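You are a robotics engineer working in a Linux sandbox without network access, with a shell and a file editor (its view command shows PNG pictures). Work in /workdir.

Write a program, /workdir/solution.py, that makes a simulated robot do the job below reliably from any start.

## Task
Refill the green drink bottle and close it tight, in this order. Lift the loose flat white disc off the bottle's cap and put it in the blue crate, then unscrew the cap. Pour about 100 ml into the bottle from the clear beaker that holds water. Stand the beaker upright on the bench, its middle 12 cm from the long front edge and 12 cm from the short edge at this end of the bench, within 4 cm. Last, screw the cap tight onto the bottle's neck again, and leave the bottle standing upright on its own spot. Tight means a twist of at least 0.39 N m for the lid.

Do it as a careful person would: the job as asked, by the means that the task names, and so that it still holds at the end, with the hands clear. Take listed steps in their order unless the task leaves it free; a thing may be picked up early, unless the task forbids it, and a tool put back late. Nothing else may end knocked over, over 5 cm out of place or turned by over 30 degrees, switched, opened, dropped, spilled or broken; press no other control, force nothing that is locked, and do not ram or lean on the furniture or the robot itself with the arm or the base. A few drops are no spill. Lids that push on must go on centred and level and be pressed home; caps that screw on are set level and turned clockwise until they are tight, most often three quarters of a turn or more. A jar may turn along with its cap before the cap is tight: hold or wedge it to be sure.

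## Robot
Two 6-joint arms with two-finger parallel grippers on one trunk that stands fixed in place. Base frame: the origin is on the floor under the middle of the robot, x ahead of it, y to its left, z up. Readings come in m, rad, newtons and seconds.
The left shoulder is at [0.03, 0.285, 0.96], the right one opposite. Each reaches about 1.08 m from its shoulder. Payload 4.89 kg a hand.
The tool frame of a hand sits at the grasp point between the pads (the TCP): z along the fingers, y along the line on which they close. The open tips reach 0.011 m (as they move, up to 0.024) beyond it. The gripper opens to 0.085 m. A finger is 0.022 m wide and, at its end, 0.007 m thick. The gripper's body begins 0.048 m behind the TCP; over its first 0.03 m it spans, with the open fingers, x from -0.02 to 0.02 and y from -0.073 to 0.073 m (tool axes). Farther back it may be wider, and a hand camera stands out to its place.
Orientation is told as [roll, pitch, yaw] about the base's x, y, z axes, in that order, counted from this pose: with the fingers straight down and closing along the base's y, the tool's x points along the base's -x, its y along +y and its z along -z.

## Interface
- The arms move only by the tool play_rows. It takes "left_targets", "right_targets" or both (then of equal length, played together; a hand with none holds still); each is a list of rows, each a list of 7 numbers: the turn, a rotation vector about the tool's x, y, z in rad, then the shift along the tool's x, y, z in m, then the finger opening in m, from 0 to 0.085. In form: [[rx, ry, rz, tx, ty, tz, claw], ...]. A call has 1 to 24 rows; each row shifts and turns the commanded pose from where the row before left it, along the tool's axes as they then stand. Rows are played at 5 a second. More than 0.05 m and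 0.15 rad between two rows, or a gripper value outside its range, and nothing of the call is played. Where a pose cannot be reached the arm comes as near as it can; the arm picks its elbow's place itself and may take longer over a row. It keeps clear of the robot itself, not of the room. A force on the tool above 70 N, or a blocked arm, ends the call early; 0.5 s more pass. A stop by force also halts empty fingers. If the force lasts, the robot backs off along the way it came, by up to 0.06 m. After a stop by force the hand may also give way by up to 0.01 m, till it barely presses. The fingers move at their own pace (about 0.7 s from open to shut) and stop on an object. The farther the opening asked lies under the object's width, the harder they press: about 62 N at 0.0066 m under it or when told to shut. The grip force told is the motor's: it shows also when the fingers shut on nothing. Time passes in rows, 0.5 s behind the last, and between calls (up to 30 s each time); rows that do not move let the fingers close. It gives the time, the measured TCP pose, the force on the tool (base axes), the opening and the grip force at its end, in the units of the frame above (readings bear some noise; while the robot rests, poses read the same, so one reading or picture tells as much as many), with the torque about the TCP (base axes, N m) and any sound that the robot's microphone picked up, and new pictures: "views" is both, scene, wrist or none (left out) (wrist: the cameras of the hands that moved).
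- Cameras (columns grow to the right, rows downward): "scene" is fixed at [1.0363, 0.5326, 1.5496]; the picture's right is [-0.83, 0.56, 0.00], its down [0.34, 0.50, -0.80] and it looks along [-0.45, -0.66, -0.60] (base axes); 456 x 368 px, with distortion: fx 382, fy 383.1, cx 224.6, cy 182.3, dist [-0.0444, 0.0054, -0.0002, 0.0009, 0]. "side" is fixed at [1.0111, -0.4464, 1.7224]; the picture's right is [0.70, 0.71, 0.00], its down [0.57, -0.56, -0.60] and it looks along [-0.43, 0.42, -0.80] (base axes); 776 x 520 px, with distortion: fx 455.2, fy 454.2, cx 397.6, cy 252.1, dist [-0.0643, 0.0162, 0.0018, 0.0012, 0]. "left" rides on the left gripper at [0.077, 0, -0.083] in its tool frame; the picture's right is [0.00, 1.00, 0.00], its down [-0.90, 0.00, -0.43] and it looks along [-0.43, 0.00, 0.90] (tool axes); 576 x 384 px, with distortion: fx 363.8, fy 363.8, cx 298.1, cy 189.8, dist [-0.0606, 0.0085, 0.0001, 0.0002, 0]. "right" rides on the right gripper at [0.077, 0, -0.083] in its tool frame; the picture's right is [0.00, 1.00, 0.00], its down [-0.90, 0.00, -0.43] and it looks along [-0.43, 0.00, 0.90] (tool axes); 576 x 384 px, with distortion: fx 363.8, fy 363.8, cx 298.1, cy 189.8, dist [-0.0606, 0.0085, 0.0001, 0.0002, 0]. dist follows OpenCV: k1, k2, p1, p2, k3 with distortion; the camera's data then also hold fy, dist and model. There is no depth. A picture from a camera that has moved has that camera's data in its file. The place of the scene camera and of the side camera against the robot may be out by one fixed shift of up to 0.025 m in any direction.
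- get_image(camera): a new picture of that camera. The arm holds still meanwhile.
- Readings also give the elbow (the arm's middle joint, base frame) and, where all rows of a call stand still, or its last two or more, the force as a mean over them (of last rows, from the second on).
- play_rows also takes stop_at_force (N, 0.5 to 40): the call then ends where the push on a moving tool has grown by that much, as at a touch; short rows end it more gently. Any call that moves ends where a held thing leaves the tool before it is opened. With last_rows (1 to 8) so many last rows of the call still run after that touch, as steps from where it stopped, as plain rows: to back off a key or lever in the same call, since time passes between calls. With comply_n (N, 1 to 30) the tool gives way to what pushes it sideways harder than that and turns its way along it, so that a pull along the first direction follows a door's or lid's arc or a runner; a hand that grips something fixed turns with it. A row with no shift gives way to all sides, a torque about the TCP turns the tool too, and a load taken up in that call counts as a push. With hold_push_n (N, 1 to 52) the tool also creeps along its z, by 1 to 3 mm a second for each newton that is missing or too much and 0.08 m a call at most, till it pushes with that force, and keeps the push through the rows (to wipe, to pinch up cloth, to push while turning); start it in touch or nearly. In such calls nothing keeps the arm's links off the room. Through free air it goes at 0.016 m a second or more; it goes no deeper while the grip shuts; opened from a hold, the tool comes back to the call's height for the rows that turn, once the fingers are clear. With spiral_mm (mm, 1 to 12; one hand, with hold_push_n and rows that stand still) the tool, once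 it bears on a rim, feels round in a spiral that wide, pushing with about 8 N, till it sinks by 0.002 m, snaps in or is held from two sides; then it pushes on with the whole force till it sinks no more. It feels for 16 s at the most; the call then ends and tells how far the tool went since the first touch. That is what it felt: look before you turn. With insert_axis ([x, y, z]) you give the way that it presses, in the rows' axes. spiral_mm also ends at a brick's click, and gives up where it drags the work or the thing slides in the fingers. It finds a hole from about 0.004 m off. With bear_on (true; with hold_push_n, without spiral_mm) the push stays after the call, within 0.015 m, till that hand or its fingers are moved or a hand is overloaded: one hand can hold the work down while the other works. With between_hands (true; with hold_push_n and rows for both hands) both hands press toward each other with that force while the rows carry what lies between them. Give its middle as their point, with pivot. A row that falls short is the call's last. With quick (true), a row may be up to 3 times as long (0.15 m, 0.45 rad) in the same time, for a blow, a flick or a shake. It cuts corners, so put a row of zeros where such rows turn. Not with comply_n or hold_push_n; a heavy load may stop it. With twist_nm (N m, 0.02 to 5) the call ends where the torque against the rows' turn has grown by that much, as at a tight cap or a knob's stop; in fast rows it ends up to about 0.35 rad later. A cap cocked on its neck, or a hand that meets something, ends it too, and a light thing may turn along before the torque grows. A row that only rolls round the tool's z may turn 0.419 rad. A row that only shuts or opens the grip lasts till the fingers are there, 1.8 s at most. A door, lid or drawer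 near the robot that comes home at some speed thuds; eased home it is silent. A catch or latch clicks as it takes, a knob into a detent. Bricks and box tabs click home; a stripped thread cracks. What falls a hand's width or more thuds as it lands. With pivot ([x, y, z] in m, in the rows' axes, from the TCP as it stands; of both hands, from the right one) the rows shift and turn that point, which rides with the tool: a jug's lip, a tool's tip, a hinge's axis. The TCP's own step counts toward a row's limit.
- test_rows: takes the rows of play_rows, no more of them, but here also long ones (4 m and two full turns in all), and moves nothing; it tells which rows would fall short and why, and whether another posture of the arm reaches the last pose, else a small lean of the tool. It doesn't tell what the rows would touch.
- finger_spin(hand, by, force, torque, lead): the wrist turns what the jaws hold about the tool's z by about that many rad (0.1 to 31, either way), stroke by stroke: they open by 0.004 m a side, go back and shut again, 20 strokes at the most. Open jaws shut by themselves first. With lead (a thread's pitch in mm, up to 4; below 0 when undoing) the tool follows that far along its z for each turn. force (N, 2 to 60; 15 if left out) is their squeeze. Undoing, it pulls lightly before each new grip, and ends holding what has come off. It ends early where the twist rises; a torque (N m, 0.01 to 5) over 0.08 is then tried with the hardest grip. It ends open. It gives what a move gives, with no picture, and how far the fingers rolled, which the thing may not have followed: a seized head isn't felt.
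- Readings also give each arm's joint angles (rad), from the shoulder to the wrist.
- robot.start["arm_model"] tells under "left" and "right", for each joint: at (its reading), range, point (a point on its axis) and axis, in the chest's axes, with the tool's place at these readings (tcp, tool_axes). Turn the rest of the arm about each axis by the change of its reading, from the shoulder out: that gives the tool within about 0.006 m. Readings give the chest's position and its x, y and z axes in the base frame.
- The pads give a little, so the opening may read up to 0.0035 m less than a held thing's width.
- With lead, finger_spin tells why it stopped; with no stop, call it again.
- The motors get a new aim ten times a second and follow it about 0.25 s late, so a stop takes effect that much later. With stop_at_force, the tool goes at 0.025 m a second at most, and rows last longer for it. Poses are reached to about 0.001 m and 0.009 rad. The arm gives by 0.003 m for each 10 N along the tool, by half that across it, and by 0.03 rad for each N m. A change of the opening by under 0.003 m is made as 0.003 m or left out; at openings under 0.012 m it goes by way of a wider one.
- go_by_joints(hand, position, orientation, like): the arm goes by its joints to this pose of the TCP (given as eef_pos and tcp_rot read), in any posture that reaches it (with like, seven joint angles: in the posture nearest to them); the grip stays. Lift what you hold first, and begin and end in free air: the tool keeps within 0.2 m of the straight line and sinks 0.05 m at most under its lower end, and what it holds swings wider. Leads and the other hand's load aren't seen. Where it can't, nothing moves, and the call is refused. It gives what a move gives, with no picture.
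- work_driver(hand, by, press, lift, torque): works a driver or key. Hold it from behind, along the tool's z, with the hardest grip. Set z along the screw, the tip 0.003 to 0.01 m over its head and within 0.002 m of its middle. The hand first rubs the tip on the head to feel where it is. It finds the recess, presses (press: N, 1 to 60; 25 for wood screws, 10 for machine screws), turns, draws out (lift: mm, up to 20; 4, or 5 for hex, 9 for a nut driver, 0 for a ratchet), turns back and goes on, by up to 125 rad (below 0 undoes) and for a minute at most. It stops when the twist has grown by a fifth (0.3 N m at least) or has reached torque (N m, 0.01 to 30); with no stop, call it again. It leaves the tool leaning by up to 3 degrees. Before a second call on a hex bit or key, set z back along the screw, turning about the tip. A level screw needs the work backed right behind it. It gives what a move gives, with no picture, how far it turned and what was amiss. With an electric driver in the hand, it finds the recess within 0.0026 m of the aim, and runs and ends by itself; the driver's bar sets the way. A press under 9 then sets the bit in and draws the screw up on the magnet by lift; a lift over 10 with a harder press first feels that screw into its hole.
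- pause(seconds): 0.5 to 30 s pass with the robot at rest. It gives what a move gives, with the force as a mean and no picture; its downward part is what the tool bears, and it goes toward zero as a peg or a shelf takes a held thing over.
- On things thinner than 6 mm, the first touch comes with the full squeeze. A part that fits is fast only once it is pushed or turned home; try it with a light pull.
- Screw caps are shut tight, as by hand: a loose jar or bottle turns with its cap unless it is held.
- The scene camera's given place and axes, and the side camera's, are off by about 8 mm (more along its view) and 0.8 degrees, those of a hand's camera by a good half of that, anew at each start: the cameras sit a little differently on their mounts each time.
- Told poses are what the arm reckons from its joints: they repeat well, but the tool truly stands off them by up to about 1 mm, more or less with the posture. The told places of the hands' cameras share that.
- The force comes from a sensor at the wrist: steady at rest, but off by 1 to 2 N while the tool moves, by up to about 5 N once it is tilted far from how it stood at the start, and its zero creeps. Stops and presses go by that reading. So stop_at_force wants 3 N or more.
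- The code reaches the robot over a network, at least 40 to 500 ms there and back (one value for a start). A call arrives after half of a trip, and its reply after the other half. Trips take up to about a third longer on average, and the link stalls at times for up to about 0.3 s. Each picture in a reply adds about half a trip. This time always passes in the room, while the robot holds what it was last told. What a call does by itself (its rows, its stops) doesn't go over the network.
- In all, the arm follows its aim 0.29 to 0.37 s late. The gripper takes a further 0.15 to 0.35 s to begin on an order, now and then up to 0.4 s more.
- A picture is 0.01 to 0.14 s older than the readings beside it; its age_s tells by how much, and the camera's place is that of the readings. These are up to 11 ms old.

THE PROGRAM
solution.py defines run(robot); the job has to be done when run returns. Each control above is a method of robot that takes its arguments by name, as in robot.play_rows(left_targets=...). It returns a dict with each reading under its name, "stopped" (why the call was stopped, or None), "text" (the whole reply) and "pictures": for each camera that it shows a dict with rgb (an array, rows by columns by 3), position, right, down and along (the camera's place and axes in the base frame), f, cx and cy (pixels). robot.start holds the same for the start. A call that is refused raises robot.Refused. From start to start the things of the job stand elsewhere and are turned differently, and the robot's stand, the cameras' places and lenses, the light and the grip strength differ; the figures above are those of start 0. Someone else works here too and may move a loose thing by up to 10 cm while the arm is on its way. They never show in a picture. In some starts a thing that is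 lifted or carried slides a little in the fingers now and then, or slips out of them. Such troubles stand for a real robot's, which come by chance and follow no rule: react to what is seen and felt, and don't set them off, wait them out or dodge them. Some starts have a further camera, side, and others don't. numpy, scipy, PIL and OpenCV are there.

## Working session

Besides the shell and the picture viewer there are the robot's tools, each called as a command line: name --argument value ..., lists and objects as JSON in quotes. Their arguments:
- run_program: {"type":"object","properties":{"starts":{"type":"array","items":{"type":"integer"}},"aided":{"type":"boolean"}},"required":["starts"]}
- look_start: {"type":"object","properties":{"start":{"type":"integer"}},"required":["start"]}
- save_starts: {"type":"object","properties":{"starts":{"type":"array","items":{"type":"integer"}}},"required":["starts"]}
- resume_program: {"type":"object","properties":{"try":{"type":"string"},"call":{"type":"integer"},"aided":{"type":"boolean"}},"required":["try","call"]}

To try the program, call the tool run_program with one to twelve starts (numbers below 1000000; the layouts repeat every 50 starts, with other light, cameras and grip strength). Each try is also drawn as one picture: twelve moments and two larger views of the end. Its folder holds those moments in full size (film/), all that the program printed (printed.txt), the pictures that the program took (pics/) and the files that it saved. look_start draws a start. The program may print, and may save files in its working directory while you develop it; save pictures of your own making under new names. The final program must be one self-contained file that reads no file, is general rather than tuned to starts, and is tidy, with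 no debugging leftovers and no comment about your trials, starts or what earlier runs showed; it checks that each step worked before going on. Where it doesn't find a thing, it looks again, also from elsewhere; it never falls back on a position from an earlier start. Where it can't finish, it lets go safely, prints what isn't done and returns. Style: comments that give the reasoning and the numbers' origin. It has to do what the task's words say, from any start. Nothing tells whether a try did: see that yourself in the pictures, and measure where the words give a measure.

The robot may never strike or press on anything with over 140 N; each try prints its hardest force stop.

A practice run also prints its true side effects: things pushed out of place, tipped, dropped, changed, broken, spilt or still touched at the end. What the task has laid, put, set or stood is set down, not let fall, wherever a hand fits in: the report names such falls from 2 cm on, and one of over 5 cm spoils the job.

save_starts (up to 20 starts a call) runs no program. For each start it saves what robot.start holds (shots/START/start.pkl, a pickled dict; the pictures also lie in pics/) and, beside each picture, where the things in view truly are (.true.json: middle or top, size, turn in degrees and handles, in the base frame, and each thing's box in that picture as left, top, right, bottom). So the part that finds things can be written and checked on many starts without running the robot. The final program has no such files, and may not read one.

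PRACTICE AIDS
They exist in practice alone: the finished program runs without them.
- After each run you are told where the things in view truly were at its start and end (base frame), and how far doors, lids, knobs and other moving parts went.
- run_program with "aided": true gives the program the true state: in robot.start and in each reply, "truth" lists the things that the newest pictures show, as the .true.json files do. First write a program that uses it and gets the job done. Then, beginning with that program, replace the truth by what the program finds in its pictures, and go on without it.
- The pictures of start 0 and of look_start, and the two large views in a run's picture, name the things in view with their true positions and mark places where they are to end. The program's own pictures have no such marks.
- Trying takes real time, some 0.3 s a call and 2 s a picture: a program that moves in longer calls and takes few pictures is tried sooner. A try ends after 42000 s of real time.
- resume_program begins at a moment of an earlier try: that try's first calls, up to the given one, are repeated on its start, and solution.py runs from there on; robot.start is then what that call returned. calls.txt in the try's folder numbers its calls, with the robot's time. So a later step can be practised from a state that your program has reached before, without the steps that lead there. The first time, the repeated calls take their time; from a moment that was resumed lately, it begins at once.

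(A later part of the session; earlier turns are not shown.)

```bash
cd /workdir; ls; ls runs | tail -8; cat runs/047_start32/log.txt | head -200
```

```text
build.sh
dev
pics
runs
shots
solution.py
src
start0
046_start25
046_start27
046_start28
046_start43
047_start27
047_start29
047_start31
047_start32
   0.0 EXP 3 {'FAULT': 'stop'}
   2.6    crate survey [ 0.5 -0.7] -87 93.0
   7.4    corner [509.3 266.2 780. ]
   9.2    find survey/locate_beaker GLASS [891.2  70.  780. ] 1.0
   9.2    find survey/locate_beaker BEAKER [ 2.  -0.8 -0. ] 0.84
  14.8    find disc_to_crate/pick_disc COVERED_BOTTLE [-0.7 -1.2  1.6] 0.94
  14.8    find disc_to_crate/pick_disc DISC [-0.3 -1.2  0.6] 0.99
  18.6    find disc_to_crate/pick_disc DISC [-0.1 -1.1 -0.3] 1.0
  20.7    find disc_to_crate/pick_disc DISC [-0.1 -0.9 -0.3] 0.8
  32.7    crate disc_to_crate [-0.5 -0.6] -87 93.0
  48.8    disc_to_crate/lay_disc play_rows {'stop_at_force': 5} stopped in row 18 (right hand): the force on the tool change p [714.7 -76.6 799.9] F [-0.2, 0.2, 0.8] M 0.0 
  57.0    crate disc_to_crate [ 0.9 -0.3] -87 93.0
  57.0    find disc_to_crate DISC [ 0.3 -0.1  0.5] 1.0
  64.0    find pick_bottle BOTTLE [-1.2 -1.9  1.6] 0.95
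  67.3    find pick_bottle BOTTLE [-0.2 -1.   0.5] 0.97
  69.5    find pick_bottle BOTTLE [ 0.2 -0.8 -0.1] 0.9
  87.1    held unscrew/present_bottle bottle 0.89 moved [-0.2  0.1  1. ] [0.1 0.1 0.2] err [-1.1 -0.1 -0.7] tilt 0.5 0
  87.1    cap_lift 0.1
  91.1    find unscrew CAP_TOP [ 1.   0.2 -0.5] 0.9
 132.4    unscrew play_rows {'stop_at_force': 6} stopped in row 5 (left hand): the force on the tool changed  p [ 584.5   99.2 1167. ] F [-0.3, 2.8, 0.6] M 0.0 
 150.2    unscrew play_rows {'stop_at_force': 6} stopped in row 4 (left hand): the force on the tool changed  p [ 582.4   98.5 1165.2] F [-0.4, -0.9, -0.4] M 0.18 
 163.9    unscrew play_rows {'stop_at_force': 6} stopped in row 4 (left hand): the force on the tool changed  p [ 581.3  101.6 1166.4] F [-1.5, 0.7, -0.5] M -0.12 
 182.1    unscrew play_rows {'stop_at_force': 6} stopped in row 5 (left hand): the force on the tool changed  p [ 582.5  100.3 1169.3] F [0.2, -0.2, 0.1] M -0.01 
 190.8    unscrew/turn_cap play_rows {} stopped in row 5 (left hand): the held thing left the tool;  p [ 581.3  100.4 1165.4] F [-0.7, 1.0, 0.6] M 0.11 
 190.8 Trying again: the None has slipped out of the fingers.
 196.8    ANGLE unscrew/present_bottle right 0.118 roll -0.058
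 198.1    held unscrew/present_bottle bottle 0.63 moved [-0.3  0.2 -0.5] [0.5 0.  1.7] err [-0.4 -0.2 -0.9] tilt 1.8 2
 200.6    held unscrew/present_bottle bottle 0.64 moved [ 0.  -0.3 -0. ] [0.  0.2 0. ] err [-0.7  0.8 -0.8] tilt 0.3 0
 200.6    cap_lift 4.7
 204.4    find unscrew CAP_TOP [ 1.2 -0.4 -1.4] 0.94
 260.1    unscrew play_rows {'stop_at_force': 6} stopped in row 4 (left hand): the force on the tool changed  p [ 580.1   95.3 1169.1] F [-1.0, 1.7, 1.5] M 0.13 
 277.9    unscrew play_rows {'stop_at_force': 6} stopped in row 4 (left hand): the force on the tool changed  p [ 580.3   95.3 1169.5] F [-1.1, 0.3, -0.4] M -0.33 
 295.8    unscrew play_rows {'stop_at_force': 6} stopped in row 4 (left hand): the force on the tool changed  p [ 579.9   96.3 1170.1] F [-0.2, 0.0, -0.4] M -0.13 
 313.9    unscrew play_rows {'stop_at_force': 6} stopped in row 4 (left hand): the force on the tool changed  p [ 579.2   97.  1172.6] F [-1.2, 0.4, -0.3] M -0.06 
 331.9    unscrew play_rows {'stop_at_force': 6} stopped in row 4 (left hand): the force on the tool changed  p [ 579.6   97.1 1174.7] F [-0.7, 0.3, -0.1] M -0.02 
 331.9 Trying again: the cap hasn't come off.
 337.9    ANGLE unscrew/present_bottle right 0.179 roll -0.082
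 339.6    held unscrew/present_bottle bottle 0.66 moved [-0.3 -0.   0.8] [ 0.1 -0.1  0.5] err [-0.4  0.5 -1.2] tilt 0.9 1
 339.6    cap_lift 6.9
 342.7    find unscrew CAP_TOP [ 0.6  0.4 -2.6] 0.88
 397.9    unscrew play_rows {'stop_at_force': 6} stopped in row 4 (left hand): the force on the tool changed  p [ 579.7  101.1 1169.6] F [-0.2, 0.8, -0.8] M -0.43 
 410.1    unscrew/turn_cap play_rows {} stopped in row 4 (right hand): the force on the tool passed  p [ 577.6   96.8 1169.6] F [0.1, 1.3, 0.5] M 0.01 
 410.1    SOUND heard: thud, thud, thud, thud
 410.1 Trying again: the left arm was stopped: stopped in row 4 (right hand): the force on the tool passed its limit at 70 N (the readings are from after the stop); the commanded pose is now the measured one.
 411.6    SOUND heard: thud, thud
 429.0 Stopped: the bottle isn't seen in the fingers.
 429.0 Not done: unscrew the cap; lay the cap aside; pour the water; stand the beaker at its goal; screw the cap tight; stand the bottle on its spot.
 455.6 While letting go: the bottle isn't seen in the fingers.
```

```bash
cd /workdir; wc -l src/*; cat src/e_arm.py
```

```text
   49 src/a_geometry.py
  258 src/b_edges.py
   58 src/c_camera.py
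  171 src/d_things.py
  169 src/e_arm.py
   32 src/f_pour.py
  683 src/g_job.py
 1420 total


# ---------------------------------------------------------------------------------------------
# Arms
# ---------------------------------------------------------------------------------------------

OPEN = 0.085


class Failure(Exception):
    """A step has failed for good."""


class Setback(Failure):
    """A thing has moved, slipped or not been seen; the step may be tried again."""


def aiming(target, yaw, dip, distance, camera_up=False):
    """The tool's pose at which its camera looks at target from this distance."""
    axes = tool_axes(yaw, dip, camera_up)
    return target - axes @ (CAMERA_AT + distance * CAMERA_AXES[:, 2]), axes


class Arm:
    def __init__(self, robot, hand):
        self.robot, self.hand, self.opening = robot, hand, OPEN
        self.read(robot.start)
        self.mount = find_mount(robot.start["pictures"][hand])
        self.load = None  # the name of what the hand holds
        self.held = None  # and its place in the tool frame
        self.setbacks = 0  # in the present step

    def read(self, reply):
        self.position = np.array(reply[self.hand + "_eef_pos"])
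        self.axes = Rotation.from_euler("xyz", reply[self.hand + "_tcp_rot"]).as_matrix() @ DOWNWARD
        self.gap = reply[self.hand + "_finger_gap"]
        # The last joint's turn about the tool's z; the arms are mirror images.
        self.roll = reply[self.hand + "_joint angles"][-1] * (1 if self.hand == "right" else -1)
        return reply

    def look(self):
        picture = self.robot.get_image(camera=self.hand)["pictures"][self.hand]
        if self.mount is None and self.opening == OPEN:
            self.mount = find_mount(picture)
        return hand_view(picture, self.mount or (CAMERA_AT, CAMERA_AXES), self.gap)

    def rows(self, poses):
        rows, (position, axes) = [], (self.position, self.axes)
        for next_position, next_axes in poses:
            rows.append([*turn_vector(axes.T @ next_axes).tolist(),
                         *((next_position - position) @ axes).tolist(), self.opening])
            position, axes = next_position, next_axes
        return rows

    def reaches(self, *poses):
        reply = self.robot.test_rows(**{self.hand + "_targets": self.rows(poses)})
        return "every row is in reach" in reply["text"]

    def play(self, rows, **options):
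        """Plays rows; true if the touch or twist asked for in the options has ended them."""
        reply = self.robot.play_rows(**{self.hand + "_targets": rows}, views="none", **options)
        reason = self.read(reply)["stopped"]
        if reason and "left the tool" in reason:
            load, self.load = self.load, None
            raise Setback(f"the {load} has slipped out of the fingers")
        if reason and not options:
            raise Setback(f"the {self.hand} arm was stopped: {reason}")
        return bool(reason)

    def move(self, position=None, axes=None, step=0.045, swing=0.14, **options):
        """A straight move with soft ends; step (m) and swing (rad) bound a row. True at a touch."""
        position = self.position if position is None else np.array(position, float)
        axes = self.axes if axes is None else axes

        def way(share=1):
            rotation = turn_vector(self.axes.T @ axes)
            if abs(self.roll + rotation[2]) > math.pi:  # the wrist's stop bars the short way round
                rotation *= 1 - 2 * math.pi / np.linalg.norm(rotation)
            shift, rotation = share * (position - self.position), share * rotation
            count = max(np.linalg.norm(shift) / step, np.linalg.norm(rotation) / swing, 1)
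            return shift, rotation, math.ceil(count)

        for calls_left in range(math.ceil(way()[2] / 18), 0, -1):
            shift, rotation, count = way(1 / calls_left)
            if count > 22:
                break
            shares = np.cumsum(np.convolve(np.ones(count), np.ones(min(count, 3))))
            poses = [(self.position + share * shift, self.axes @ turn(share * rotation))
                     for share in shares / shares[-1]]
            if self.play(self.rows(poses), **options):
                return True
        if not self.is_at(position, axes, 0.025, 0.2):
            raise Setback(f"the {self.hand} arm can't reach {position.round(2)}")
        return False

    def is_at(self, position, axes, distance, angle):
        return (np.linalg.norm(position - self.position) < distance
                and np.linalg.norm(turn_vector(self.axes.T @ axes)) < angle)

    def place(self, position, axes, **pace):
        """A move, and a correction for what a loaded arm falls short by."""
        self.move(position, axes, **pace)
        if np.linalg.norm(position - self.position) > 0.0007:
            self.move(position, axes, **pace)

    def move_near(self, position, axes, **pace):
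        """A move to a pose that may be too far; the arm then draws in by as much as it must."""
        goals = [position - draw * X for draw in (0, 0.02, 0.04, 0.08, 0.15)]
        self.move(next((goal for goal in goals if self.reaches((goal, axes))), goals[-1]), axes,
                  **pace)

    def rise(self, height, step=0.03):
        if self.position[2] < height:
            self.move_near(at_height(self.position, height), self.axes, step=step)

    def feel(self, position, force=8):
        """A slow move that ends at a touch; true if there was one."""
        return self.move(position, step=0.005, stop_at_force=force)

    def grip(self, opening):
        self.opening = opening
        self.play(self.rows([(self.position, self.axes)] * 2))

    def take(self, load, foot, opening, widths):
        """Shuts on the upright thing at foot, and checks that the gap lies between the widths."""
        self.grip(opening)
        if not widths[0] < self.gap < widths[1]:
            raise Setback(f"the fingers have missed the {load}")
        self.load = load
        self.held = Place((foot - self.position) @ self.axes, Z @ self.axes)

    def release(self, opening):
        self.load = None
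        self.grip(opening)

    def measure(self, shape, level):
        """Looks how the load sits in the fingers now; gives the view in which it was seen. A load
        that has slid far shows few of its edges; then two looks have to agree."""
        feet = []
        for _ in range(4):
            view = self.look()
            place = find_held(view, shape, self.held, level)
            agrees = any(np.linalg.norm(place.foot - foot) < 0.003 for foot in feet)
            if place.found > (0.25 if agrees else 0.5):
                self.held = place
                return view
            feet.append(place.foot)
            self.move(self.position + 0.01 * Z, step=0.01)  # for another background
        raise Failure(f"the {self.load} isn't seen in the fingers")

    def settle(self, pose, shape, level, **pace):
        """Goes to pose(), which depends on how the load sits. A load may slide as it is carried,
        so it is measured there, until no more correction is needed."""
        for _ in range(5):
            self.place(*pose(), **pace)
            self.measure(shape, level)
            if self.is_at(*pose(), 0.002, 0.02):
                return

    def load_at(self, level):
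        """The point on the load's axis at this level above its foot."""
        return self.position + self.axes @ (self.held.foot + level * self.held.axis)

    def carrying(self, level, point, axes, axis=Z):
        """The pose, close to axes, that brings the load's point at this level to point and sets
        the load's axis along axis."""
        now = axes @ self.held.axis
        axes = turn(unit(np.cross(now, axis) + 1e-12) * math.acos(min(now @ axis, 1))) @ axes
        return point - axes @ (self.held.foot + level * self.held.axis), axes
```

```bash
cd /workdir; cat src/g_job.py
```

```text
# ---------------------------------------------------------------------------------------------
# The job. The bottle's spot is out of the left hand's reach, so the right hand holds the bottle
# in front of the robot while the left hand works the cap and the beaker.
# ---------------------------------------------------------------------------------------------

MOUTH = np.array([0.58, 0.10, 1.15])  # both hands reach it, and the bottle clears the crate
BOTTLE_YAW, BOTTLE_DIP = 35, 18  # from the right shoulder outward, the wrist above the crate
BOTTLE_AXES = tool_axes(BOTTLE_YAW, BOTTLE_DIP, camera_up=True)
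WRIST_OVER = [0.1, 0.4, 0, 1.8, 0.6, -1.2, 0]  # a posture for that, with the wrist's bend reversed
BOTTLE_GRIP = 0.142  # on the label, just under the shoulder
CAP_GRIP = 0.022  # the TCP above the cap's lower edge: the fingertips end level with it
CAP_WIDTHS = (0.034, 0.041)
CAP_STROKE = 1.68  # rad; in a wider arc the left fingers would brush the right hand's camera
THREAD_LEAD = 0.004 / math.tau  # m for each rad
AROUND_CAP, AROUND_WALL = 0.055, 0.035  # openings that leave 8 and 15 mm on either side
PINCH_SIDE = -50  # the left hand pours square to the right one, so that they don't meet
PINCH_LEVEL = 0.11
LEFT_SHOULDER = np.array([0.03, 0.285, BENCH])  # seen from above
LEFT_REACH = 0.76  # from there, with the fingers down, up to the height of the beaker's lift
# The outline of a hand with its fingers down: the camera, the knuckles, the back and the fingers.
HAND_OUTLINE = np.array([(x, way * y, 0) for way in (1, -1) for x, y in (
    (0.1, 0.03), (0.02, 0.07), (-0.02, 0.07), (-0.045, 0.01), (0, 0.02))])
LEFT_REST = np.array([0.45, 0.30, 1.22]), tool_axes(0, 90)
RIGHT_REST = np.array([0.54, -0.22, 1.08])
BY_MOUTH = 0.04 * heading(BOTTLE_YAW + 90) - 0.1 * heading(BOTTLE_YAW)  # a way round the beaker


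def look_for(name, arm, stations, find):
    """Looks from one pose after another until find makes something of the view. After a setback
    it begins at another of them, so as not to be misled by the same view twice."""
    first = arm.setbacks % len(stations)
    for pose in stations[first:] + stations[:first]:
        arm.move(*pose)
        found = find(arm.look())
        if found is not None:
            return found
    raise Failure(f"the {name} is nowhere to be seen")


def close_in(name, arm, shape, foot, grasp, offsets, least=0.55):
    """Goes in to the pose grasp(foot) by way of the offsets from it, and looks at each of them,
    since somebody may move the thing meanwhile. Gives the foot as last seen."""
    for offset in offsets:
        position, axes = grasp(foot)
        arm.move(position + offset, axes, step=0.035)
        seen = find_standing(arm.look(), shape, foot, 0.02, least)
        if seen is None or np.linalg.norm(seen - foot) > 0.015:
            raise Setback(f"the {name} isn't where it was seen")
        foot = seen
    position, axes = grasp(foot)
    arm.move(position + offsets[-1], axes)
    if arm.feel(position):
        raise Setback(f"the hand has touched something on its way to the {name}")
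    return foot


def set_down(arm, foot, axes, force, opening):
    """Stands the load upright at foot; it is let go only once the bench is felt. A cap that has
    slid up between the pads leaves the fingertips to feel it, and is eased down from there."""
    position, axes = arm.carrying(0, foot, axes)
    position[2] = max(position[2], BENCH + CAP_GRIP)
    arm.place(position + 0.02 * Z, axes, step=0.025)
    if not arm.feel(position - 0.015 * Z, force) or arm.position[2] > position[2] + 0.008:
        raise Setback(f"the {arm.load} hasn't met the bench where it should")
    arm.release(arm.gap + 0.006)
    arm.grip(opening)


def back_off(arm):
    """Opens an empty hand and draws it back; lifts a loaded one."""
    if arm.load is None:
        arm.grip(min(arm.gap + 0.016, OPEN))  # a finger may still be inside the beaker
        arm.move(arm.position - 0.07 * arm.axes[:, 2] + 0.01 * Z, step=0.02)
        arm.grip(OPEN)
    arm.rise(1.1)


def repeat(step, arm, times=5):
    """Takes a step of this arm up again after a setback."""
    arm.setbacks = 0
    while True:
        try:
            return step()
        except Setback as setback:
            arm.setbacks += 1
            if arm.setbacks == times:
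                raise Failure(setback) from None
            print(f"Trying again: {setback}.")
            back_off(arm)


def cap_axes(way):
    """The left hand's axes at the start of a stroke on the cap; way is 1 for a clockwise one."""
    return tool_axes(BOTTLE_YAW + way * math.degrees(CAP_STROKE) / 2, 90)


def pinch_axes(side):
    """One finger inside the beaker's wall and one outside, on the side with this heading. The
    hand leans out by 6 degrees, since the pads lie on the wall and on its flared lip."""
    return turn(np.cross(Z, heading(side)) * math.radians(6)) @ tool_axes(side + 90, 90)


def pinch(foot, side):
    """The pose for that pinch on the beaker at foot."""
    return foot + 0.0412 * heading(side) + (BEAKER_HEIGHT - 0.006) * Z, pinch_axes(side)


def leaning(degrees):
    """The turn that leans an upright thing towards the side from which the beaker pours."""
    return turn(np.cross(Z, heading(PINCH_SIDE)) * math.radians(degrees))


class Job:
    def __init__(self, robot):
        self.robot = robot
        self.left, self.right = Arm(robot, "left"), Arm(robot, "right")
        self.corner = self.crate = self.glass = None
        self.bottle = self.beaker = None  # their feet, as last seen standing
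        self.cap = None  # its foot, while it lies where it was laid
        self.spot = None  # the bottle's own, from which it was first taken
        self.seat = None  # the cap's foot while it is on the held bottle
        self.shape = HELD_SHUT_BOTTLE  # what the held bottle looks like at present
        self.water = None  # ml in the beaker
        self.poured = 0  # ml that have left it over the bottle's mouth

    # ----- the bench

    def above(self, arm):
        """Poses from which a hand sees this end of the bench."""
        middle = np.array([0.72, 0.14 if arm is self.left else -0.12, BENCH])
        return [aiming(middle + [x, y, 0], 0, 90, distance) for x, y, distance in (
            (0, 0, 0.57), (-0.08, 0.08, 0.57), (0.12, 0.06, 0.52), (0.1, -0.08, 0.57))]

    def bare(self, view):
        return view.hide(self.crate.corners())

    def survey(self):
        self.crate = look_for("crate", self.right, self.above(self.right), find_crate)
        self.right.move([0.5, -0.3, 1.25])
        self.corner = look_for("bench's corner", self.left, self.above(self.left),
                               lambda view: find_corner(self.bare(view)))
        self.locate_beaker()
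        self.left.move(*LEFT_REST)

    def locate_beaker(self):
        def find(view):
            middle = self.corner + [0.25, -0.25, 0]
            glass = find_standing(self.bare(view), GLASS, middle, 0.25, 0.75)
            self.glass = self.glass if glass is None else glass
            return find_standing(view, BEAKER, middle, 0.25, 0.6,
                                 taken=lambda feet: self.room(feet) < 0.03)

        self.beaker = look_for("beaker", self.left, self.above(self.left), find)

    def goal(self):
        """12 cm from both edges. A rail stands out 18 mm from the front edge; as either may be
        meant, the measure is taken from between them."""
        return self.corner + [0.12 - 0.009, -0.12, 0]

    def room(self, points):
        """How far points on the bench are from the crate and the empty glass."""
        to_glass = 1 if self.glass is None else np.linalg.norm(points - self.glass, axis=-1) - 0.04
        return np.minimum(self.crate.distance(points), to_glass)

    # ----- the disc

    def pick_disc(self):
        arm = self.right

        def find(view):
            ahead = at_height(view.position, BENCH) + 0.3 * X
            covered = find_standing(view, COVERED_BOTTLE, ahead, 0.3, 0.6)
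            if covered is not None:
                self.bottle = covered
                on_cap = find_standing(view, DISC, covered + CAP_TOP_LEVEL * Z, 0.03, 0.55)
                if on_cap is not None:
                    return on_cap
            if self.bottle is not None:  # it may have slipped and lie on the bench
                return find_standing(view, DISC, self.bottle - 0.1 * X, 0.3, 0.75)

        stations = [aiming(np.array([x, y, 0.9]), 10, 75, 0.45)
                    for x, y in ((0.84, -0.1), (0.76, -0.13), (0.86, 0), (0.86, -0.2))]
        foot = look_for("disc", arm, stations, find)
        # A slanted hand reaches the far bottle; on the bench the tips have to stay above the top.
        dip, short = (62, 0.003) if foot[2] > BENCH + 0.1 else (80, 0.0115)
        axes = tool_axes(22, dip)
        foot = close_in("disc", arm, DISC, foot,
                        lambda foot: (foot + 0.0055 * Z - short * axes[:, 2], axes),
                        [0.02 * Z - 0.1 * axes[:, 2], -0.04 * axes[:, 2]])
        arm.take("disc", foot, 0.071, (0.072, 0.079))  # 3 mm under its width: a light grip
        arm.move(arm.position + 0.05 * Z, step=0.015)
        arm.rise(1.1)

    def lay_disc(self):
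        """The hand goes into the free half, a little off its middle to leave the camera room."""
        arm = self.right
        along, across = self.crate.axes[:, 0], self.crate.axes[:, 1]
        along = along if along @ heading(30) > 0 else -along
        spot = self.crate.middle + 0.058 * across + 0.03 * along
        arm.move(at_height(spot, 1.1), tool_axes(bearing(along), 85), step=0.035)
        arm.move(at_height(spot, BENCH + 0.17), step=0.03)
        if not arm.feel(spot, 5) or arm.position[2] > BENCH + 0.04:
            raise Setback("the disc hasn't reached the crate's floor")
        arm.release(OPEN)
        arm.rise(1.05)

    def disc_to_crate(self):
        arm = self.right
        if arm.load is None:
            self.pick_disc()

        def crate_past_disc(view):
            disc = round_edges([Ring(-0.002, 0.04), Ring(0.013, 0.04)], arm.load_at(0),
                               arm.axes @ arm.held.axis, view.position)
            return find_crate(view.hide(disc.points), self.crate)

        def disc_in_crate(view):
            self.crate = find_crate(view, self.crate) or self.crate
            return find_standing(view, DISC, self.crate.middle + 0.004 * Z, 0.2, 0.6)

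        # The disc hides the far half of what the camera sees, so it aims beyond the crate.
        stations = [aiming(self.crate.middle + [x, y, 0], 0, 72, 0.7)
                    for x, y in ((0.18, 0), (0.22, -0.08), (0.14, 0.04))]
        self.crate = look_for("crate", arm, stations, crate_past_disc)
        self.lay_disc()
        if self.crate.distance(look_for("disc", arm, self.above(arm), disc_in_crate)) > 0:
            raise Setback("the disc lies beside the crate")

    # ----- the bottle

    def turn_wrist_over(self, station):
        """So the camera rides on top of the hand, clear of the crate, and sees the neck."""
        angles = Rotation.from_matrix(BOTTLE_AXES @ DOWNWARD).as_euler("xyz")
        for yaw, dip in ((0, 90), (35, 90), (35, 60), (15, 75)):
            self.right.move([0.6, -0.3, 1.2], tool_axes(yaw, dip))
            try:
                return self.right.read(self.robot.go_by_joints(
                    hand="right", position=station.tolist(), orientation=angles.tolist(),
                    like=WRIST_OVER))
            except self.robot.Refused:
                continue
        raise Failure("the right wrist finds no way to turn over")

    def pick_bottle(self):
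        arm, along = self.right, BOTTLE_AXES[:, 2]
        if arm.load is not None:
            return
        station, arm.opening = np.array([0.65, -0.25, 1.15]), OPEN
        if arm.axes[2, 0] < 0.5:
            self.turn_wrist_over(station)
        stations = [(station + shift, BOTTLE_AXES)
                    for shift in (0, [-0.04, 0.1, 0], [0.06, -0.06, -0.03], [-0.1, -0.05, 0])]
        foot = look_for("bottle", arm, stations,
                        lambda view: find_standing(view, BOTTLE, self.bottle, 0.25, 0.65))
        self.bottle = close_in("bottle", arm, BOTTLE, foot,
                               lambda foot: (foot + BOTTLE_GRIP * Z - 0.006 * along, BOTTLE_AXES),
                               [0.03 * Z - 0.13 * along, 0.01 * Z - 0.06 * along])
        arm.grip(0.065)
        # The thin wall gives; this opening presses with about 45 N, which the cap's twist needs.
        arm.take("bottle", self.bottle, 0.047, (0.05, 0.066))
        self.spot = self.bottle if self.spot is None else self.spot
        for lift in (0.08, 0.15):
            arm.rise(BENCH + BOTTLE_GRIP + lift, step=0.02)

    def parked(self):
        return self.right.position[1] < RIGHT_REST[1] + 0.03

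    def present_bottle(self, lean=0):
        """Brings the bottle's mouth to its place, leaning by so many degrees; gives that place."""
        arm, tip = self.right, leaning(lean)
        if arm.load is None:
            self.regrip_bottle()
            raise Setback("the bottle had to be picked up again")

        def pose():
            return arm.carrying(BOTTLE_HEIGHT, MOUTH, tip @ BOTTLE_AXES, tip @ Z)

        if self.parked():
            position, axes = pose()
            arm.move(position + BY_MOUTH, axes, step=0.03, swing=0.08)
        arm.settle(pose, self.shape, BOTTLE_GRIP, step=0.025, swing=0.06)
        # The hand's camera stands 62 mm from the bottle's axis. At 50 mm the beaker's rim would
        # graze it; at 85 mm the bottle is about to leave the pads.
        if not 0.05 < np.linalg.norm(np.cross(CAMERA_AT - arm.held.foot, arm.held.axis)) < 0.085:
            self.regrip_bottle()
            raise Setback("the bottle had slid in the fingers")
        return arm.load_at(BOTTLE_HEIGHT)

    def regrip_bottle(self, meanwhile=lambda: None):
        """Stands the bottle on its spot and takes it anew."""
        self.park_bottle()
        self.left.move(LEFT_REST[0], step=0.025)
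        repeat(self.stand_bottle, self.right)
        meanwhile()
        repeat(self.pick_bottle, self.right)
        self.park_bottle()

    def park_bottle(self):
        """Out of the left hand's way."""
        if not self.parked():
            self.right.move(self.right.position + BY_MOUTH, step=0.025)
            self.right.move(RIGHT_REST, BOTTLE_AXES, step=0.03, swing=0.08)

    def stand_bottle(self):
        arm, along = self.right, BOTTLE_AXES[:, 2]
        self.pick_bottle()

        def over(foot, lift):
            return arm.carrying(0, foot + lift * Z, BOTTLE_AXES)

        def in_reach():
            """If the bottle has slid towards the palm, a far spot is just out of reach. It is
            then stood a little short of it, and taken anew if that is too far off."""
            feet = [self.spot - draw * X for draw in (0, 0.008, 0.016, 0.024)]
            return next((foot for foot in feet if arm.reaches(over(foot, 0.035), over(foot, 0))),
< truncated lines 318-379 >
...   def lay_cap(self):
        """On the bench's bare front part, out of the way of the beaker and of its goal."""
        arm, beakers = self.left, [self.beaker, self.goal()]
        self.park_bottle()
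        if arm.load is None and not self.pick_cap():
            return  # it has fallen close to the beaker, which will be gone when it is needed

        def room(spot):  # a cap may roll, so it keeps three times as far from the bench's edges
            to_edge = min(spot[0] - self.corner[0], self.corner[1] - spot[1])
            return min(self.roomiest(spot, beakers)[0], to_edge / 3)

        spots = self.corner + [0.2, -0.2, 0] + grid([0.16, 0.16, 0], [0.02, 0.02, 0])
        spot = max(spots[np.linalg.norm(spots - LEFT_SHOULDER, axis=1) < LEFT_REACH], key=room)
        axes = self.roomiest(spot, beakers)[1]
        arm.move(at_height(spot, 1.08), axes, step=0.035)
        arm.settle(lambda: arm.carrying(0, spot + 0.06 * Z, axes), HELD_CAP, CAP_HEIGHT / 2,
                   step=0.035)
        set_down(arm, spot, axes, 4, AROUND_CAP)
        self.cap = spot
        arm.rise(1.0)

    def locate_cap(self):
        """Its foot, where it was laid or has fallen."""
        arm, middle = self.left, self.corner + [0.25, -0.25, 0]
        stations = self.above(arm)
        searches = [(CAP, middle, 0.25, 0.8), (UPTURNED_CAP, middle, 0.25, 0.7)]
        if self.cap is not None:  # in some light it is as bright as the bench and shows less
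            searches.insert(0, (CAP, self.cap, 0.01, 0.55))
            stations.insert(0, (at_height(self.cap, 1.05),
                                self.roomiest(self.cap, [self.beaker])[1]))

        def find(view):
            feet = (find_standing(self.bare(view), *search) for search in searches)
            return next((foot for foot in feet if foot is not None), None)

        return look_for("cap", arm, stations, find)

    def pick_cap(self):
        """False if the hand has no room where the cap lies."""
        arm, shape = self.left, CAP
        self.park_bottle()
        arm.rise(1.05)
        arm.opening = AROUND_CAP
        foot = self.locate_cap()
        room, axes = self.roomiest(foot, [self.beaker])
        if room < 0:
            return False
        if self.cap is None:  # it has fallen; only from near by does its inner wall show
            arm.move(foot + 0.18 * Z, axes, step=0.035)
            if find_standing(arm.look(), UPTURNED_CAP, foot, 0.02, 0.75) is not None:
                shape = UPTURNED_CAP
        foot = close_in("cap", arm, shape, foot, lambda foot: (foot + CAP_GRIP * Z, axes),
                        [0.16 * Z, 0.05 * Z])
        self.cap = None
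        arm.take("cap", foot, 0.02, CAP_WIDTHS)
        arm.move(arm.position + 0.2 * Z, step=0.03)
        if shape is UPTURNED_CAP:
            self.regrip_bottle(meanwhile=self.turn_cap_over)
        return True

    def turn_cap_over(self):
        """The right hand takes the cap from the side, between the left fingers, rolls it over and
        hands it back."""
        left, right = self.left, self.right
        level, along = tool_axes(BOTTLE_YAW, 0, camera_up=True), heading(BOTTLE_YAW)
        position, axes = left.carrying(CAP_HEIGHT / 2, MOUTH, tool_axes(BOTTLE_YAW - 90, 90))

        def hand_over(giver, taker, start, end):
            taker.place(*start)
            if taker.feel(end):
                raise Failure("the hands have touched while passing the cap")
            taker.take("cap", MOUTH - CAP_HEIGHT / 2 * Z, 0.02, CAP_WIDTHS)
            giver.release(AROUND_CAP)
            giver.move(giver.position - 0.1 * giver.axes[:, 2], step=0.02)

        right.opening = AROUND_CAP
        right.move(RIGHT_REST, level)
        left.place(position, axes, step=0.03)
        # The right fingertips pass the cap's middle by 1 cm.
        hand_over(left, right, (MOUTH - 0.08 * along, level), MOUTH - 0.012 * along)
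        right.move(axes=level @ turn(3.0 * Z))  # up to the wrist's stop; the rest is made up later
        hand_over(right, left, (position + 0.04 * Z, axes), position)
        left.move(LEFT_REST[0], step=0.025)
        right.move(axes=level)

    def seat_cap(self):
        """Sets the cap level on the neck; it slips 10 mm over it before the threads meet."""
        arm, axes = self.left, cap_axes(1)
        if arm.load is None and not self.pick_cap():
            raise Failure("there is no room for the hand where the cap lies")
        if self.parked():
            arm.move(MOUTH + [0.06, 0.08, 0.05], cap_axes(0), step=0.035)
        else:
            arm.rise(MOUTH[2] + 0.08)
        arm.move(MOUTH + 0.08 * Z, axes)
        mouth = self.present_bottle()
        arm.settle(lambda: arm.carrying(0, mouth + 0.012 * Z, axes), HELD_CAP, CAP_HEIGHT / 2,
                   step=0.015)
        arm.place(*arm.carrying(0, mouth + 0.004 * Z, axes))

        def over_neck():
            return (mouth - arm.load_at(0))[2] > 0.006

        arm.feel(arm.position - 0.02 * Z, 4)
        if not over_neck():
            arm.play(arm.rows([(arm.position, arm.axes)] * 4), hold_push_n=8, spiral_mm=4)
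        if not over_neck():
            raise Setback("the cap hasn't slipped over the neck")
        # The first stroke starts the thread, under a light push and about the cap's own axis.
        # A cap that binds so early is cocked, and is turned back.
        foot, axes = arm.load_at(0), arm.axes

        def turned(angles):
            return arm.rows([arm.carrying(0, foot, turn(-angle * Z) @ axes) for angle in angles])

        if arm.play(turned(np.linspace(0, CAP_STROKE, 15)[1:]), hold_push_n=6, twist_nm=0.2):
            arm.play(turned(np.linspace(turn_vector(axes @ arm.axes.T)[2], -0.1, 16)[1:]))
            raise Setback("the cap binds on the neck")
        self.seat = arm.load_at(0) + 0.002 * Z  # the arms spring back by that much
        arm.release(AROUND_CAP)

    def close_bottle(self):
        """The twist grows by 1.6 N m for each rad once the cap bears, and a quick stroke stops
        0.1 rad late. So a slow one follows, up to a twist well over the 0.39 N m asked for."""
        arm = self.left
        if self.shape is HELD_OPEN_BOTTLE:
            self.seat_cap()
        is_tight = any(self.turn_cap(CAP_STROKE / 24, twist_nm=0.35)
                       and self.turn_cap(0.02, twist_nm=0.65) for _ in range(6))
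        arm.grip(AROUND_CAP)
        arm.move(arm.position + 0.06 * Z)
        arm.move(*LEFT_REST)
        # The fingers have just felt the cap, so fewer of its edges will do.
        lift = cap_lift(self.right.measure(self.shape, BOTTLE_GRIP), self.right.held, 0.45)
        if not is_tight or lift is None or lift > 0.002:
            self.unscrew()
            raise Setback("the cap didn't sit tight")

    # ----- the beaker

    def pinch_side(self, foot):
        """The side nearest to the pouring one at which the hand has room and reach."""
        for side in sorted(range(-170, 11, 15), key=lambda side: abs(side - PINCH_SIDE)):
            position, axes = pinch(foot, side)
            if self.room(foot + 0.06 * heading(side)) > 0.035 and self.left.reaches(
                    (position + 0.14 * Z, axes), (position, axes)):
                return side
        raise Failure("there is no room for the hand at the beaker's rim")

    def pick_beaker(self):
        """The beaker is as wide as the gripper opens, so it is pinched by its wall."""
        arm = self.left
        self.park_bottle()
        arm.opening = OPEN
        self.locate_beaker()
        side = self.pinch_side(self.beaker)
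        arm.opening = AROUND_WALL
        self.beaker = close_in("beaker", arm, BEAKER, self.beaker, lambda foot: pinch(foot, side),
                               [0.13 * Z, 0.05 * Z], least=0.45)  # in some light the rim is faint
        arm.grip(0.012)
        arm.take("beaker", self.beaker, 0, (0.003, 0.011))
        missing = self.gauge()
        if missing > 15:  # 3 mm of the level, more than a reading is off by
            print(f"Not as asked: about {missing:.0f} ml have been spilt.")
        arm.rise(BENCH + BEAKER_HEIGHT + 0.135, step=0.015)

    def gauge(self):
        """Reads the water's level in the held, upright beaker; gives the ml by which it is lower
        than expected."""
        arm, expected = self.left, self.water
        for _ in range(4):
            view = arm.measure(HELD_BEAKER, PINCH_LEVEL)
            depth = find_water(view, Place(arm.load_at(0), arm.axes @ arm.held.axis))
            if depth is not None:
                self.water = 1e6 * math.pi * WATER_RADIUS ** 2 * (depth - BEAKER_FLOOR)
                return 0 if expected is None else expected - self.water
            arm.move(arm.position + 0.03 * Z, step=0.01)  # for another background
        if not self.poured:
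            raise Failure("the water isn't seen in the beaker")
        print("The water's level isn't seen, so the amount poured is known from the tilt alone.")
        return 0

    def tilted(self, tilt, lip):
        """The left hand's pose with the beaker at this tilt and its rim's lowest point at lip."""
        tip, side = leaning(-tilt), heading(PINCH_SIDE)
        return self.left.carrying(BEAKER_HEIGHT, lip + LIP_RADIUS * tip @ side,
                                  tip @ pinch_axes(PINCH_SIDE), tip @ Z)

    def over_mouth(self, mouth, tilt, above=0):
        """The pouring pose at this tilt; the wall stays clear of the neck's near rim."""
        angle = math.radians(tilt + POUR_LEAN)
        height = (NECK_RADIUS + LIP_BEYOND) / math.tan(angle)
        lip = (max(height, LIP_HEIGHT) + above) * Z - LIP_BEYOND * heading(PINCH_SIDE)
        return self.tilted(tilt, mouth + leaning(POUR_LEAN) @ lip)

    def stroke(self, mouth, amount):
        """Pours about so many ml in one go."""
        arm = self.left
        first, last = tilt_for(self.water), tilt_for(self.water - amount)
        ready = first - 6
        arm.settle(lambda: self.over_mouth(mouth, ready - 3, 0.009), HELD_BEAKER, PINCH_LEVEL,
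                   step=0.008, swing=0.05)
        arm.place(*self.over_mouth(mouth, ready), step=0.006, swing=0.04)
        flow = np.linspace(first + POUR_HEAD, last + POUR_LAG, 1 + round(amount / POUR_RATE))
        # A quick turn back cuts the stream; the lip stays over the mouth for the last drops.
        back = np.maximum(flow[-1] - np.array([8, 16, 22]), ready)
        self.water, self.poured = self.water - amount, self.poured + amount
        arm.play(arm.rows([self.over_mouth(mouth, tilt)
                           for tilt in [(ready + flow[0]) / 2, *flow, *back]]))

    def pour_once(self, amount):
        """The beaker comes first and waits beside the mouth's place, then the bottle."""
        arm, side = self.left, heading(PINCH_SIDE)
        beside = MOUTH + 0.09 * side - 0.08 * Z
        arm.rise(BENCH + BEAKER_HEIGHT + 0.135, step=0.015)
        arm.move(*self.tilted(0, beside), step=0.025, swing=0.1)
        arm.settle(lambda: self.tilted(25, MOUTH + 0.07 * side + 0.025 * Z), HELD_BEAKER,
                   PINCH_LEVEL, step=0.02, swing=0.06)
        mouth = self.present_bottle(POUR_LEAN)
        arm.move(*self.tilted(32, mouth + 0.02 * side + 0.04 * Z), step=0.012, swing=0.05)
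        self.stroke(mouth, amount)
        arm.move(*self.tilted(32, mouth + 0.02 * side + 0.045 * Z), step=0.012, swing=0.06)
        arm.move(*self.tilted(25, mouth + 0.07 * side + 0.03 * Z), step=0.015, swing=0.06)
        self.park_bottle()
        arm.move(*self.tilted(0, beside), step=0.02, swing=0.06)

    def pour(self):
        """A small stroke would dribble, so there is another only if a quarter is missing."""
        for _ in range(3):
            if self.left.load is None:
                self.pick_beaker()
            else:
                self.hold_over_goal()
                self.poured += self.gauge()
            if self.poured > 1.25 * AMOUNT:
                print(f"Not as asked: {self.poured:.0f} ml have been poured.")
            if self.poured > 0.75 * AMOUNT:
                return
            self.pour_once(AMOUNT - self.poured)
        raise Failure("too little water has gone into the bottle")

    def hold_over_goal(self):
        """Brings the beaker upright just above its goal; gives the hand's axes for that."""
        arm, goal = self.left, self.goal()
        self.park_bottle()
        axes = pinch_axes(self.pinch_side(goal))
        if np.linalg.norm((arm.load_at(0) - goal)[:2]) > 0.01:
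            arm.move(*arm.carrying(0, goal + 0.15 * Z, axes), step=0.025, swing=0.1)
        arm.settle(lambda: arm.carrying(0, goal + 0.035 * Z, axes), HELD_BEAKER, PINCH_LEVEL,
                   step=0.025)
        return axes

    def stand_beaker(self):
        arm, goal = self.left, self.goal()
        if arm.load is None:
            self.pick_beaker()
        axes = self.hold_over_goal()
        set_down(arm, goal, axes, 3, AROUND_WALL)
        arm.move(arm.position + 0.06 * Z, step=0.02)
        stood = find_standing(arm.look(), BEAKER, goal, 0.02, 0.45)
        if stood is None:
            raise Setback("the beaker isn't seen upright at its goal")
        self.beaker = stood

    # ----- all of it

    def steps(self):
        """What is to be done, in order: its words, and the parts with the arm that does each."""
        left, right = self.left, self.right
        return [("put the disc in the crate", [(self.survey, left), (self.disc_to_crate, right)]),
                ("unscrew the cap", [(self.pick_bottle, right), (self.unscrew, left)]),
                ("lay the cap aside", [(self.lay_cap, left)]),
                ("pour the water", [(self.pour, left)]),
                ("stand the beaker at its goal", [(self.stand_beaker, left)]),
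                ("screw the cap tight", [(self.close_bottle, left)]),
                ("stand the bottle on its spot", [(self.stand_bottle, right)])]

    def let_go(self):
        """After a failure: each hand sets its load down where that is safe, and draws back."""
        put_down = {"disc": self.lay_disc, "bottle": self.stand_bottle, "cap": self.lay_cap,
                    "beaker": self.stand_beaker}
        for arm in (self.left, self.right):
            try:
                back_off(arm)
                if arm.load is not None:
                    put_down[arm.load]()
                if arm is self.left:
                    arm.rise(1.1)
                    arm.move(*LEFT_REST)
            except (Failure, self.robot.Refused) as failure:
                print(f"While letting go: {failure}.")


def run(robot):
    job = Job(robot)
    to_do = job.steps()
    try:
        while to_do:
            for step, arm in to_do[0][1]:
                repeat(step, arm)
            to_do.pop(0)
    except (Failure, robot.Refused) as failure:
        print(f"Stopped: {failure}.")
        print("Not done: " + "; ".join(words for words, _ in to_do) + ".")
        job.let_go()
```

```bash
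cd /workdir; sed -n 312,385p src/g_job.py; ls runs/047_start32 runs/047_start32/film; cat runs/047_start32/calls.txt | sed -n 60,130p | cut -c1-220
```

```text
        def in_reach():
            """If the bottle has slid towards the palm, a far spot is just out of reach. It is
            then stood a little short of it, and taken anew if that is too far off."""
            feet = [self.spot - draw * X for draw in (0, 0.008, 0.016, 0.024)]
            return next((foot for foot in feet if arm.reaches(over(foot, 0.035), over(foot, 0))),
                        feet[-1])

        for lift in (0.15, 0.08):
            arm.move_near(*over(self.spot, lift), step=0.03, swing=0.08)
        arm.settle(lambda: over(in_reach(), 0.035), self.shape, BOTTLE_GRIP, step=0.025)
        set_down(arm, in_reach(), BOTTLE_AXES, 4, OPEN)
        arm.move(arm.position - 0.06 * along + 0.01 * Z, step=0.015)
        stations = [(self.spot + height * Z - back * along, BOTTLE_AXES)
                    for height, back in ((0.19, 0.14), (0.25, 0.22))]
        self.bottle = look_for("upright bottle", arm, stations,
                               lambda view: find_standing(view, BOTTLE, self.spot, 0.08, 0.6))
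        arm.move(*stations[-1])
        if np.linalg.norm(self.bottle - self.spot) > 0.014:
            raise Setback("the bottle stands beside its spot")

    # ----- the cap

    def turn_cap(self, pace, **options):
        """A stroke along the thread with a fresh grip, by pace rad a row, clockwise. True if the
        twist asked for in the options has ended it."""
        arm = self.left
        arm.release(AROUND_CAP)
        arm.move(self.seat + CAP_GRIP * Z, cap_axes(np.sign(pace)), step=0.01)
        arm.take("cap", self.seat, 0.02, CAP_WIDTHS)
        arm.load, self.shape = None, HELD_SHUT_BOTTLE  # it is no load while it is on its thread
        self.seat = self.seat - 24 * pace * THREAD_LEAD * Z
        return arm.play([[0, 0, pace, 0, 0, pace * THREAD_LEAD, arm.opening]] * 24, **options)

    def unscrew(self):
        arm = self.left
        mouth = self.present_bottle()
        lift = cap_lift(self.right.look(), self.right.held, 0.62)  # above zero at a second attempt
        if lift is None and self.shape is HELD_OPEN_BOTTLE:
            return  # it is off already
        seat = mouth + (CAP_SEAT - BOTTLE_HEIGHT + (lift or 0)) * Z
        arm.opening = AROUND_CAP
        stations = [(seat + 0.075 * Z, cap_axes(way)) for way in (-1, 0, 1)]
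        self.seat = look_for("cap", arm, stations,
                             lambda view: find_standing(view, CAP_TOP, seat, 0.008, 0.6))
        arm.place(self.seat + 0.045 * Z, cap_axes(-1))
        if arm.feel(self.seat + CAP_GRIP * Z):
            raise Setback("the fingers have landed on the cap")
        for stroke in range(7):
            self.turn_cap(-CAP_STROKE / 24)
            # After three quarters of a turn, a light pull tells whether the cap is free.
            if stroke >= 2 and not arm.feel(arm.position + 0.02 * Z, 6):
                arm.load, self.shape = "cap", HELD_OPEN_BOTTLE
                arm.move(arm.position + 0.04 * Z, step=0.012)
                return
        raise Setback("the cap hasn't come off")

    def roomiest(self, spot, beakers):
        """The most room that a hand on the bench top at spot can have, and its axes for that."""
        def room(axes):
            outline = spot + HAND_OUTLINE @ axes.T
            to_beakers = np.linalg.norm(outline[:, None] - beakers, axis=-1) - LIP_RADIUS
            return min(to_beakers.min(), self.room(outline).min())

        axes = max((tool_axes(yaw, 90) for yaw in (30, 0, 60, -30, 90, -60, 120)), key=room)
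        return room(axes), axes

    def lay_cap(self):
        """On the bench's bare front part, out of the way of the beaker and of its goal."""
        arm, beakers = self.left, [self.beaker, self.goal()]
        self.park_bottle()
        if arm.load is None and not self.pick_cap():
            return  # it has fallen close to the beaker, which will be gone when it is needed

runs/047_start32:
calls.txt
film
film.png
log.pkl
log.txt
pics
printed.txt
solution.py

runs/047_start32/film:
00_0s.png
01_25s.png
02_49s.png
03_76s.png
04_99s.png
05_125s.png
06_152s.png
07_198s.png
08_253s.png
09_325s.png
10_385s.png
11_456s.png
60 104.3 s play_rows
61 106.6 s play_rows
62 110.3 s play_rows
63 112.0 s play_rows
64 117.5 s play_rows
65 119.9 s play_rows
66 123.6 s play_rows
67 125.3 s play_rows
68 130.8 s play_rows
69 132.4 s play_rows
70 133.9 s play_rows
71 137.4 s play_rows
72 143.3 s play_rows
73 148.8 s play_rows
74 150.2 s play_rows
75 151.7 s play_rows
76 155.2 s play_rows
77 156.9 s play_rows
78 162.4 s play_rows
79 163.9 s play_rows
80 165.4 s play_rows
81 168.9 s play_rows
82 174.8 s play_rows
83 180.5 s play_rows
84 182.1 s play_rows
85 183.6 s play_rows
86 187.1 s play_rows
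87 188.8 s play_rows
88 190.8 s play_rows
89 192.3 s play_rows
90 194.2 s play_rows
91 195.9 s play_rows
92 196.8 s play_rows
93 198.1 s play_rows
94 198.2 s get_image
95 200.6 s play_rows
96 200.8 s get_image
97 202.4 s get_image
98 204.4 s play_rows
99 204.6 s get_image
100 207.2 s play_rows
101 208.1 s play_rows
102 210.2 s play_rows
103 211.3 s play_rows
104 212.2 s play_rows
105 218.1 s play_rows
106 223.9 s play_rows
107 226.7 s play_rows
108 230.2 s play_rows
109 236.1 s play_rows
110 241.6 s play_rows
111 243.8 s play_rows
112 247.3 s play_rows
113 253.2 s play_rows
114 258.7 s play_rows
115 260.1 s play_rows
116 261.6 s play_rows
117 265.1 s play_rows
118 271.0 s play_rows
119 276.5 s play_rows
120 277.9 s play_rows
121 279.4 s play_rows
122 282.9 s play_rows
123 288.9 s play_rows
124 294.4 s play_rows
125 295.8 s play_rows
126 297.3 s play_rows
127 300.8 s play_rows
128 306.7 s play_rows
129 312.4 s play_rows
130 313.9 s play_rows
```

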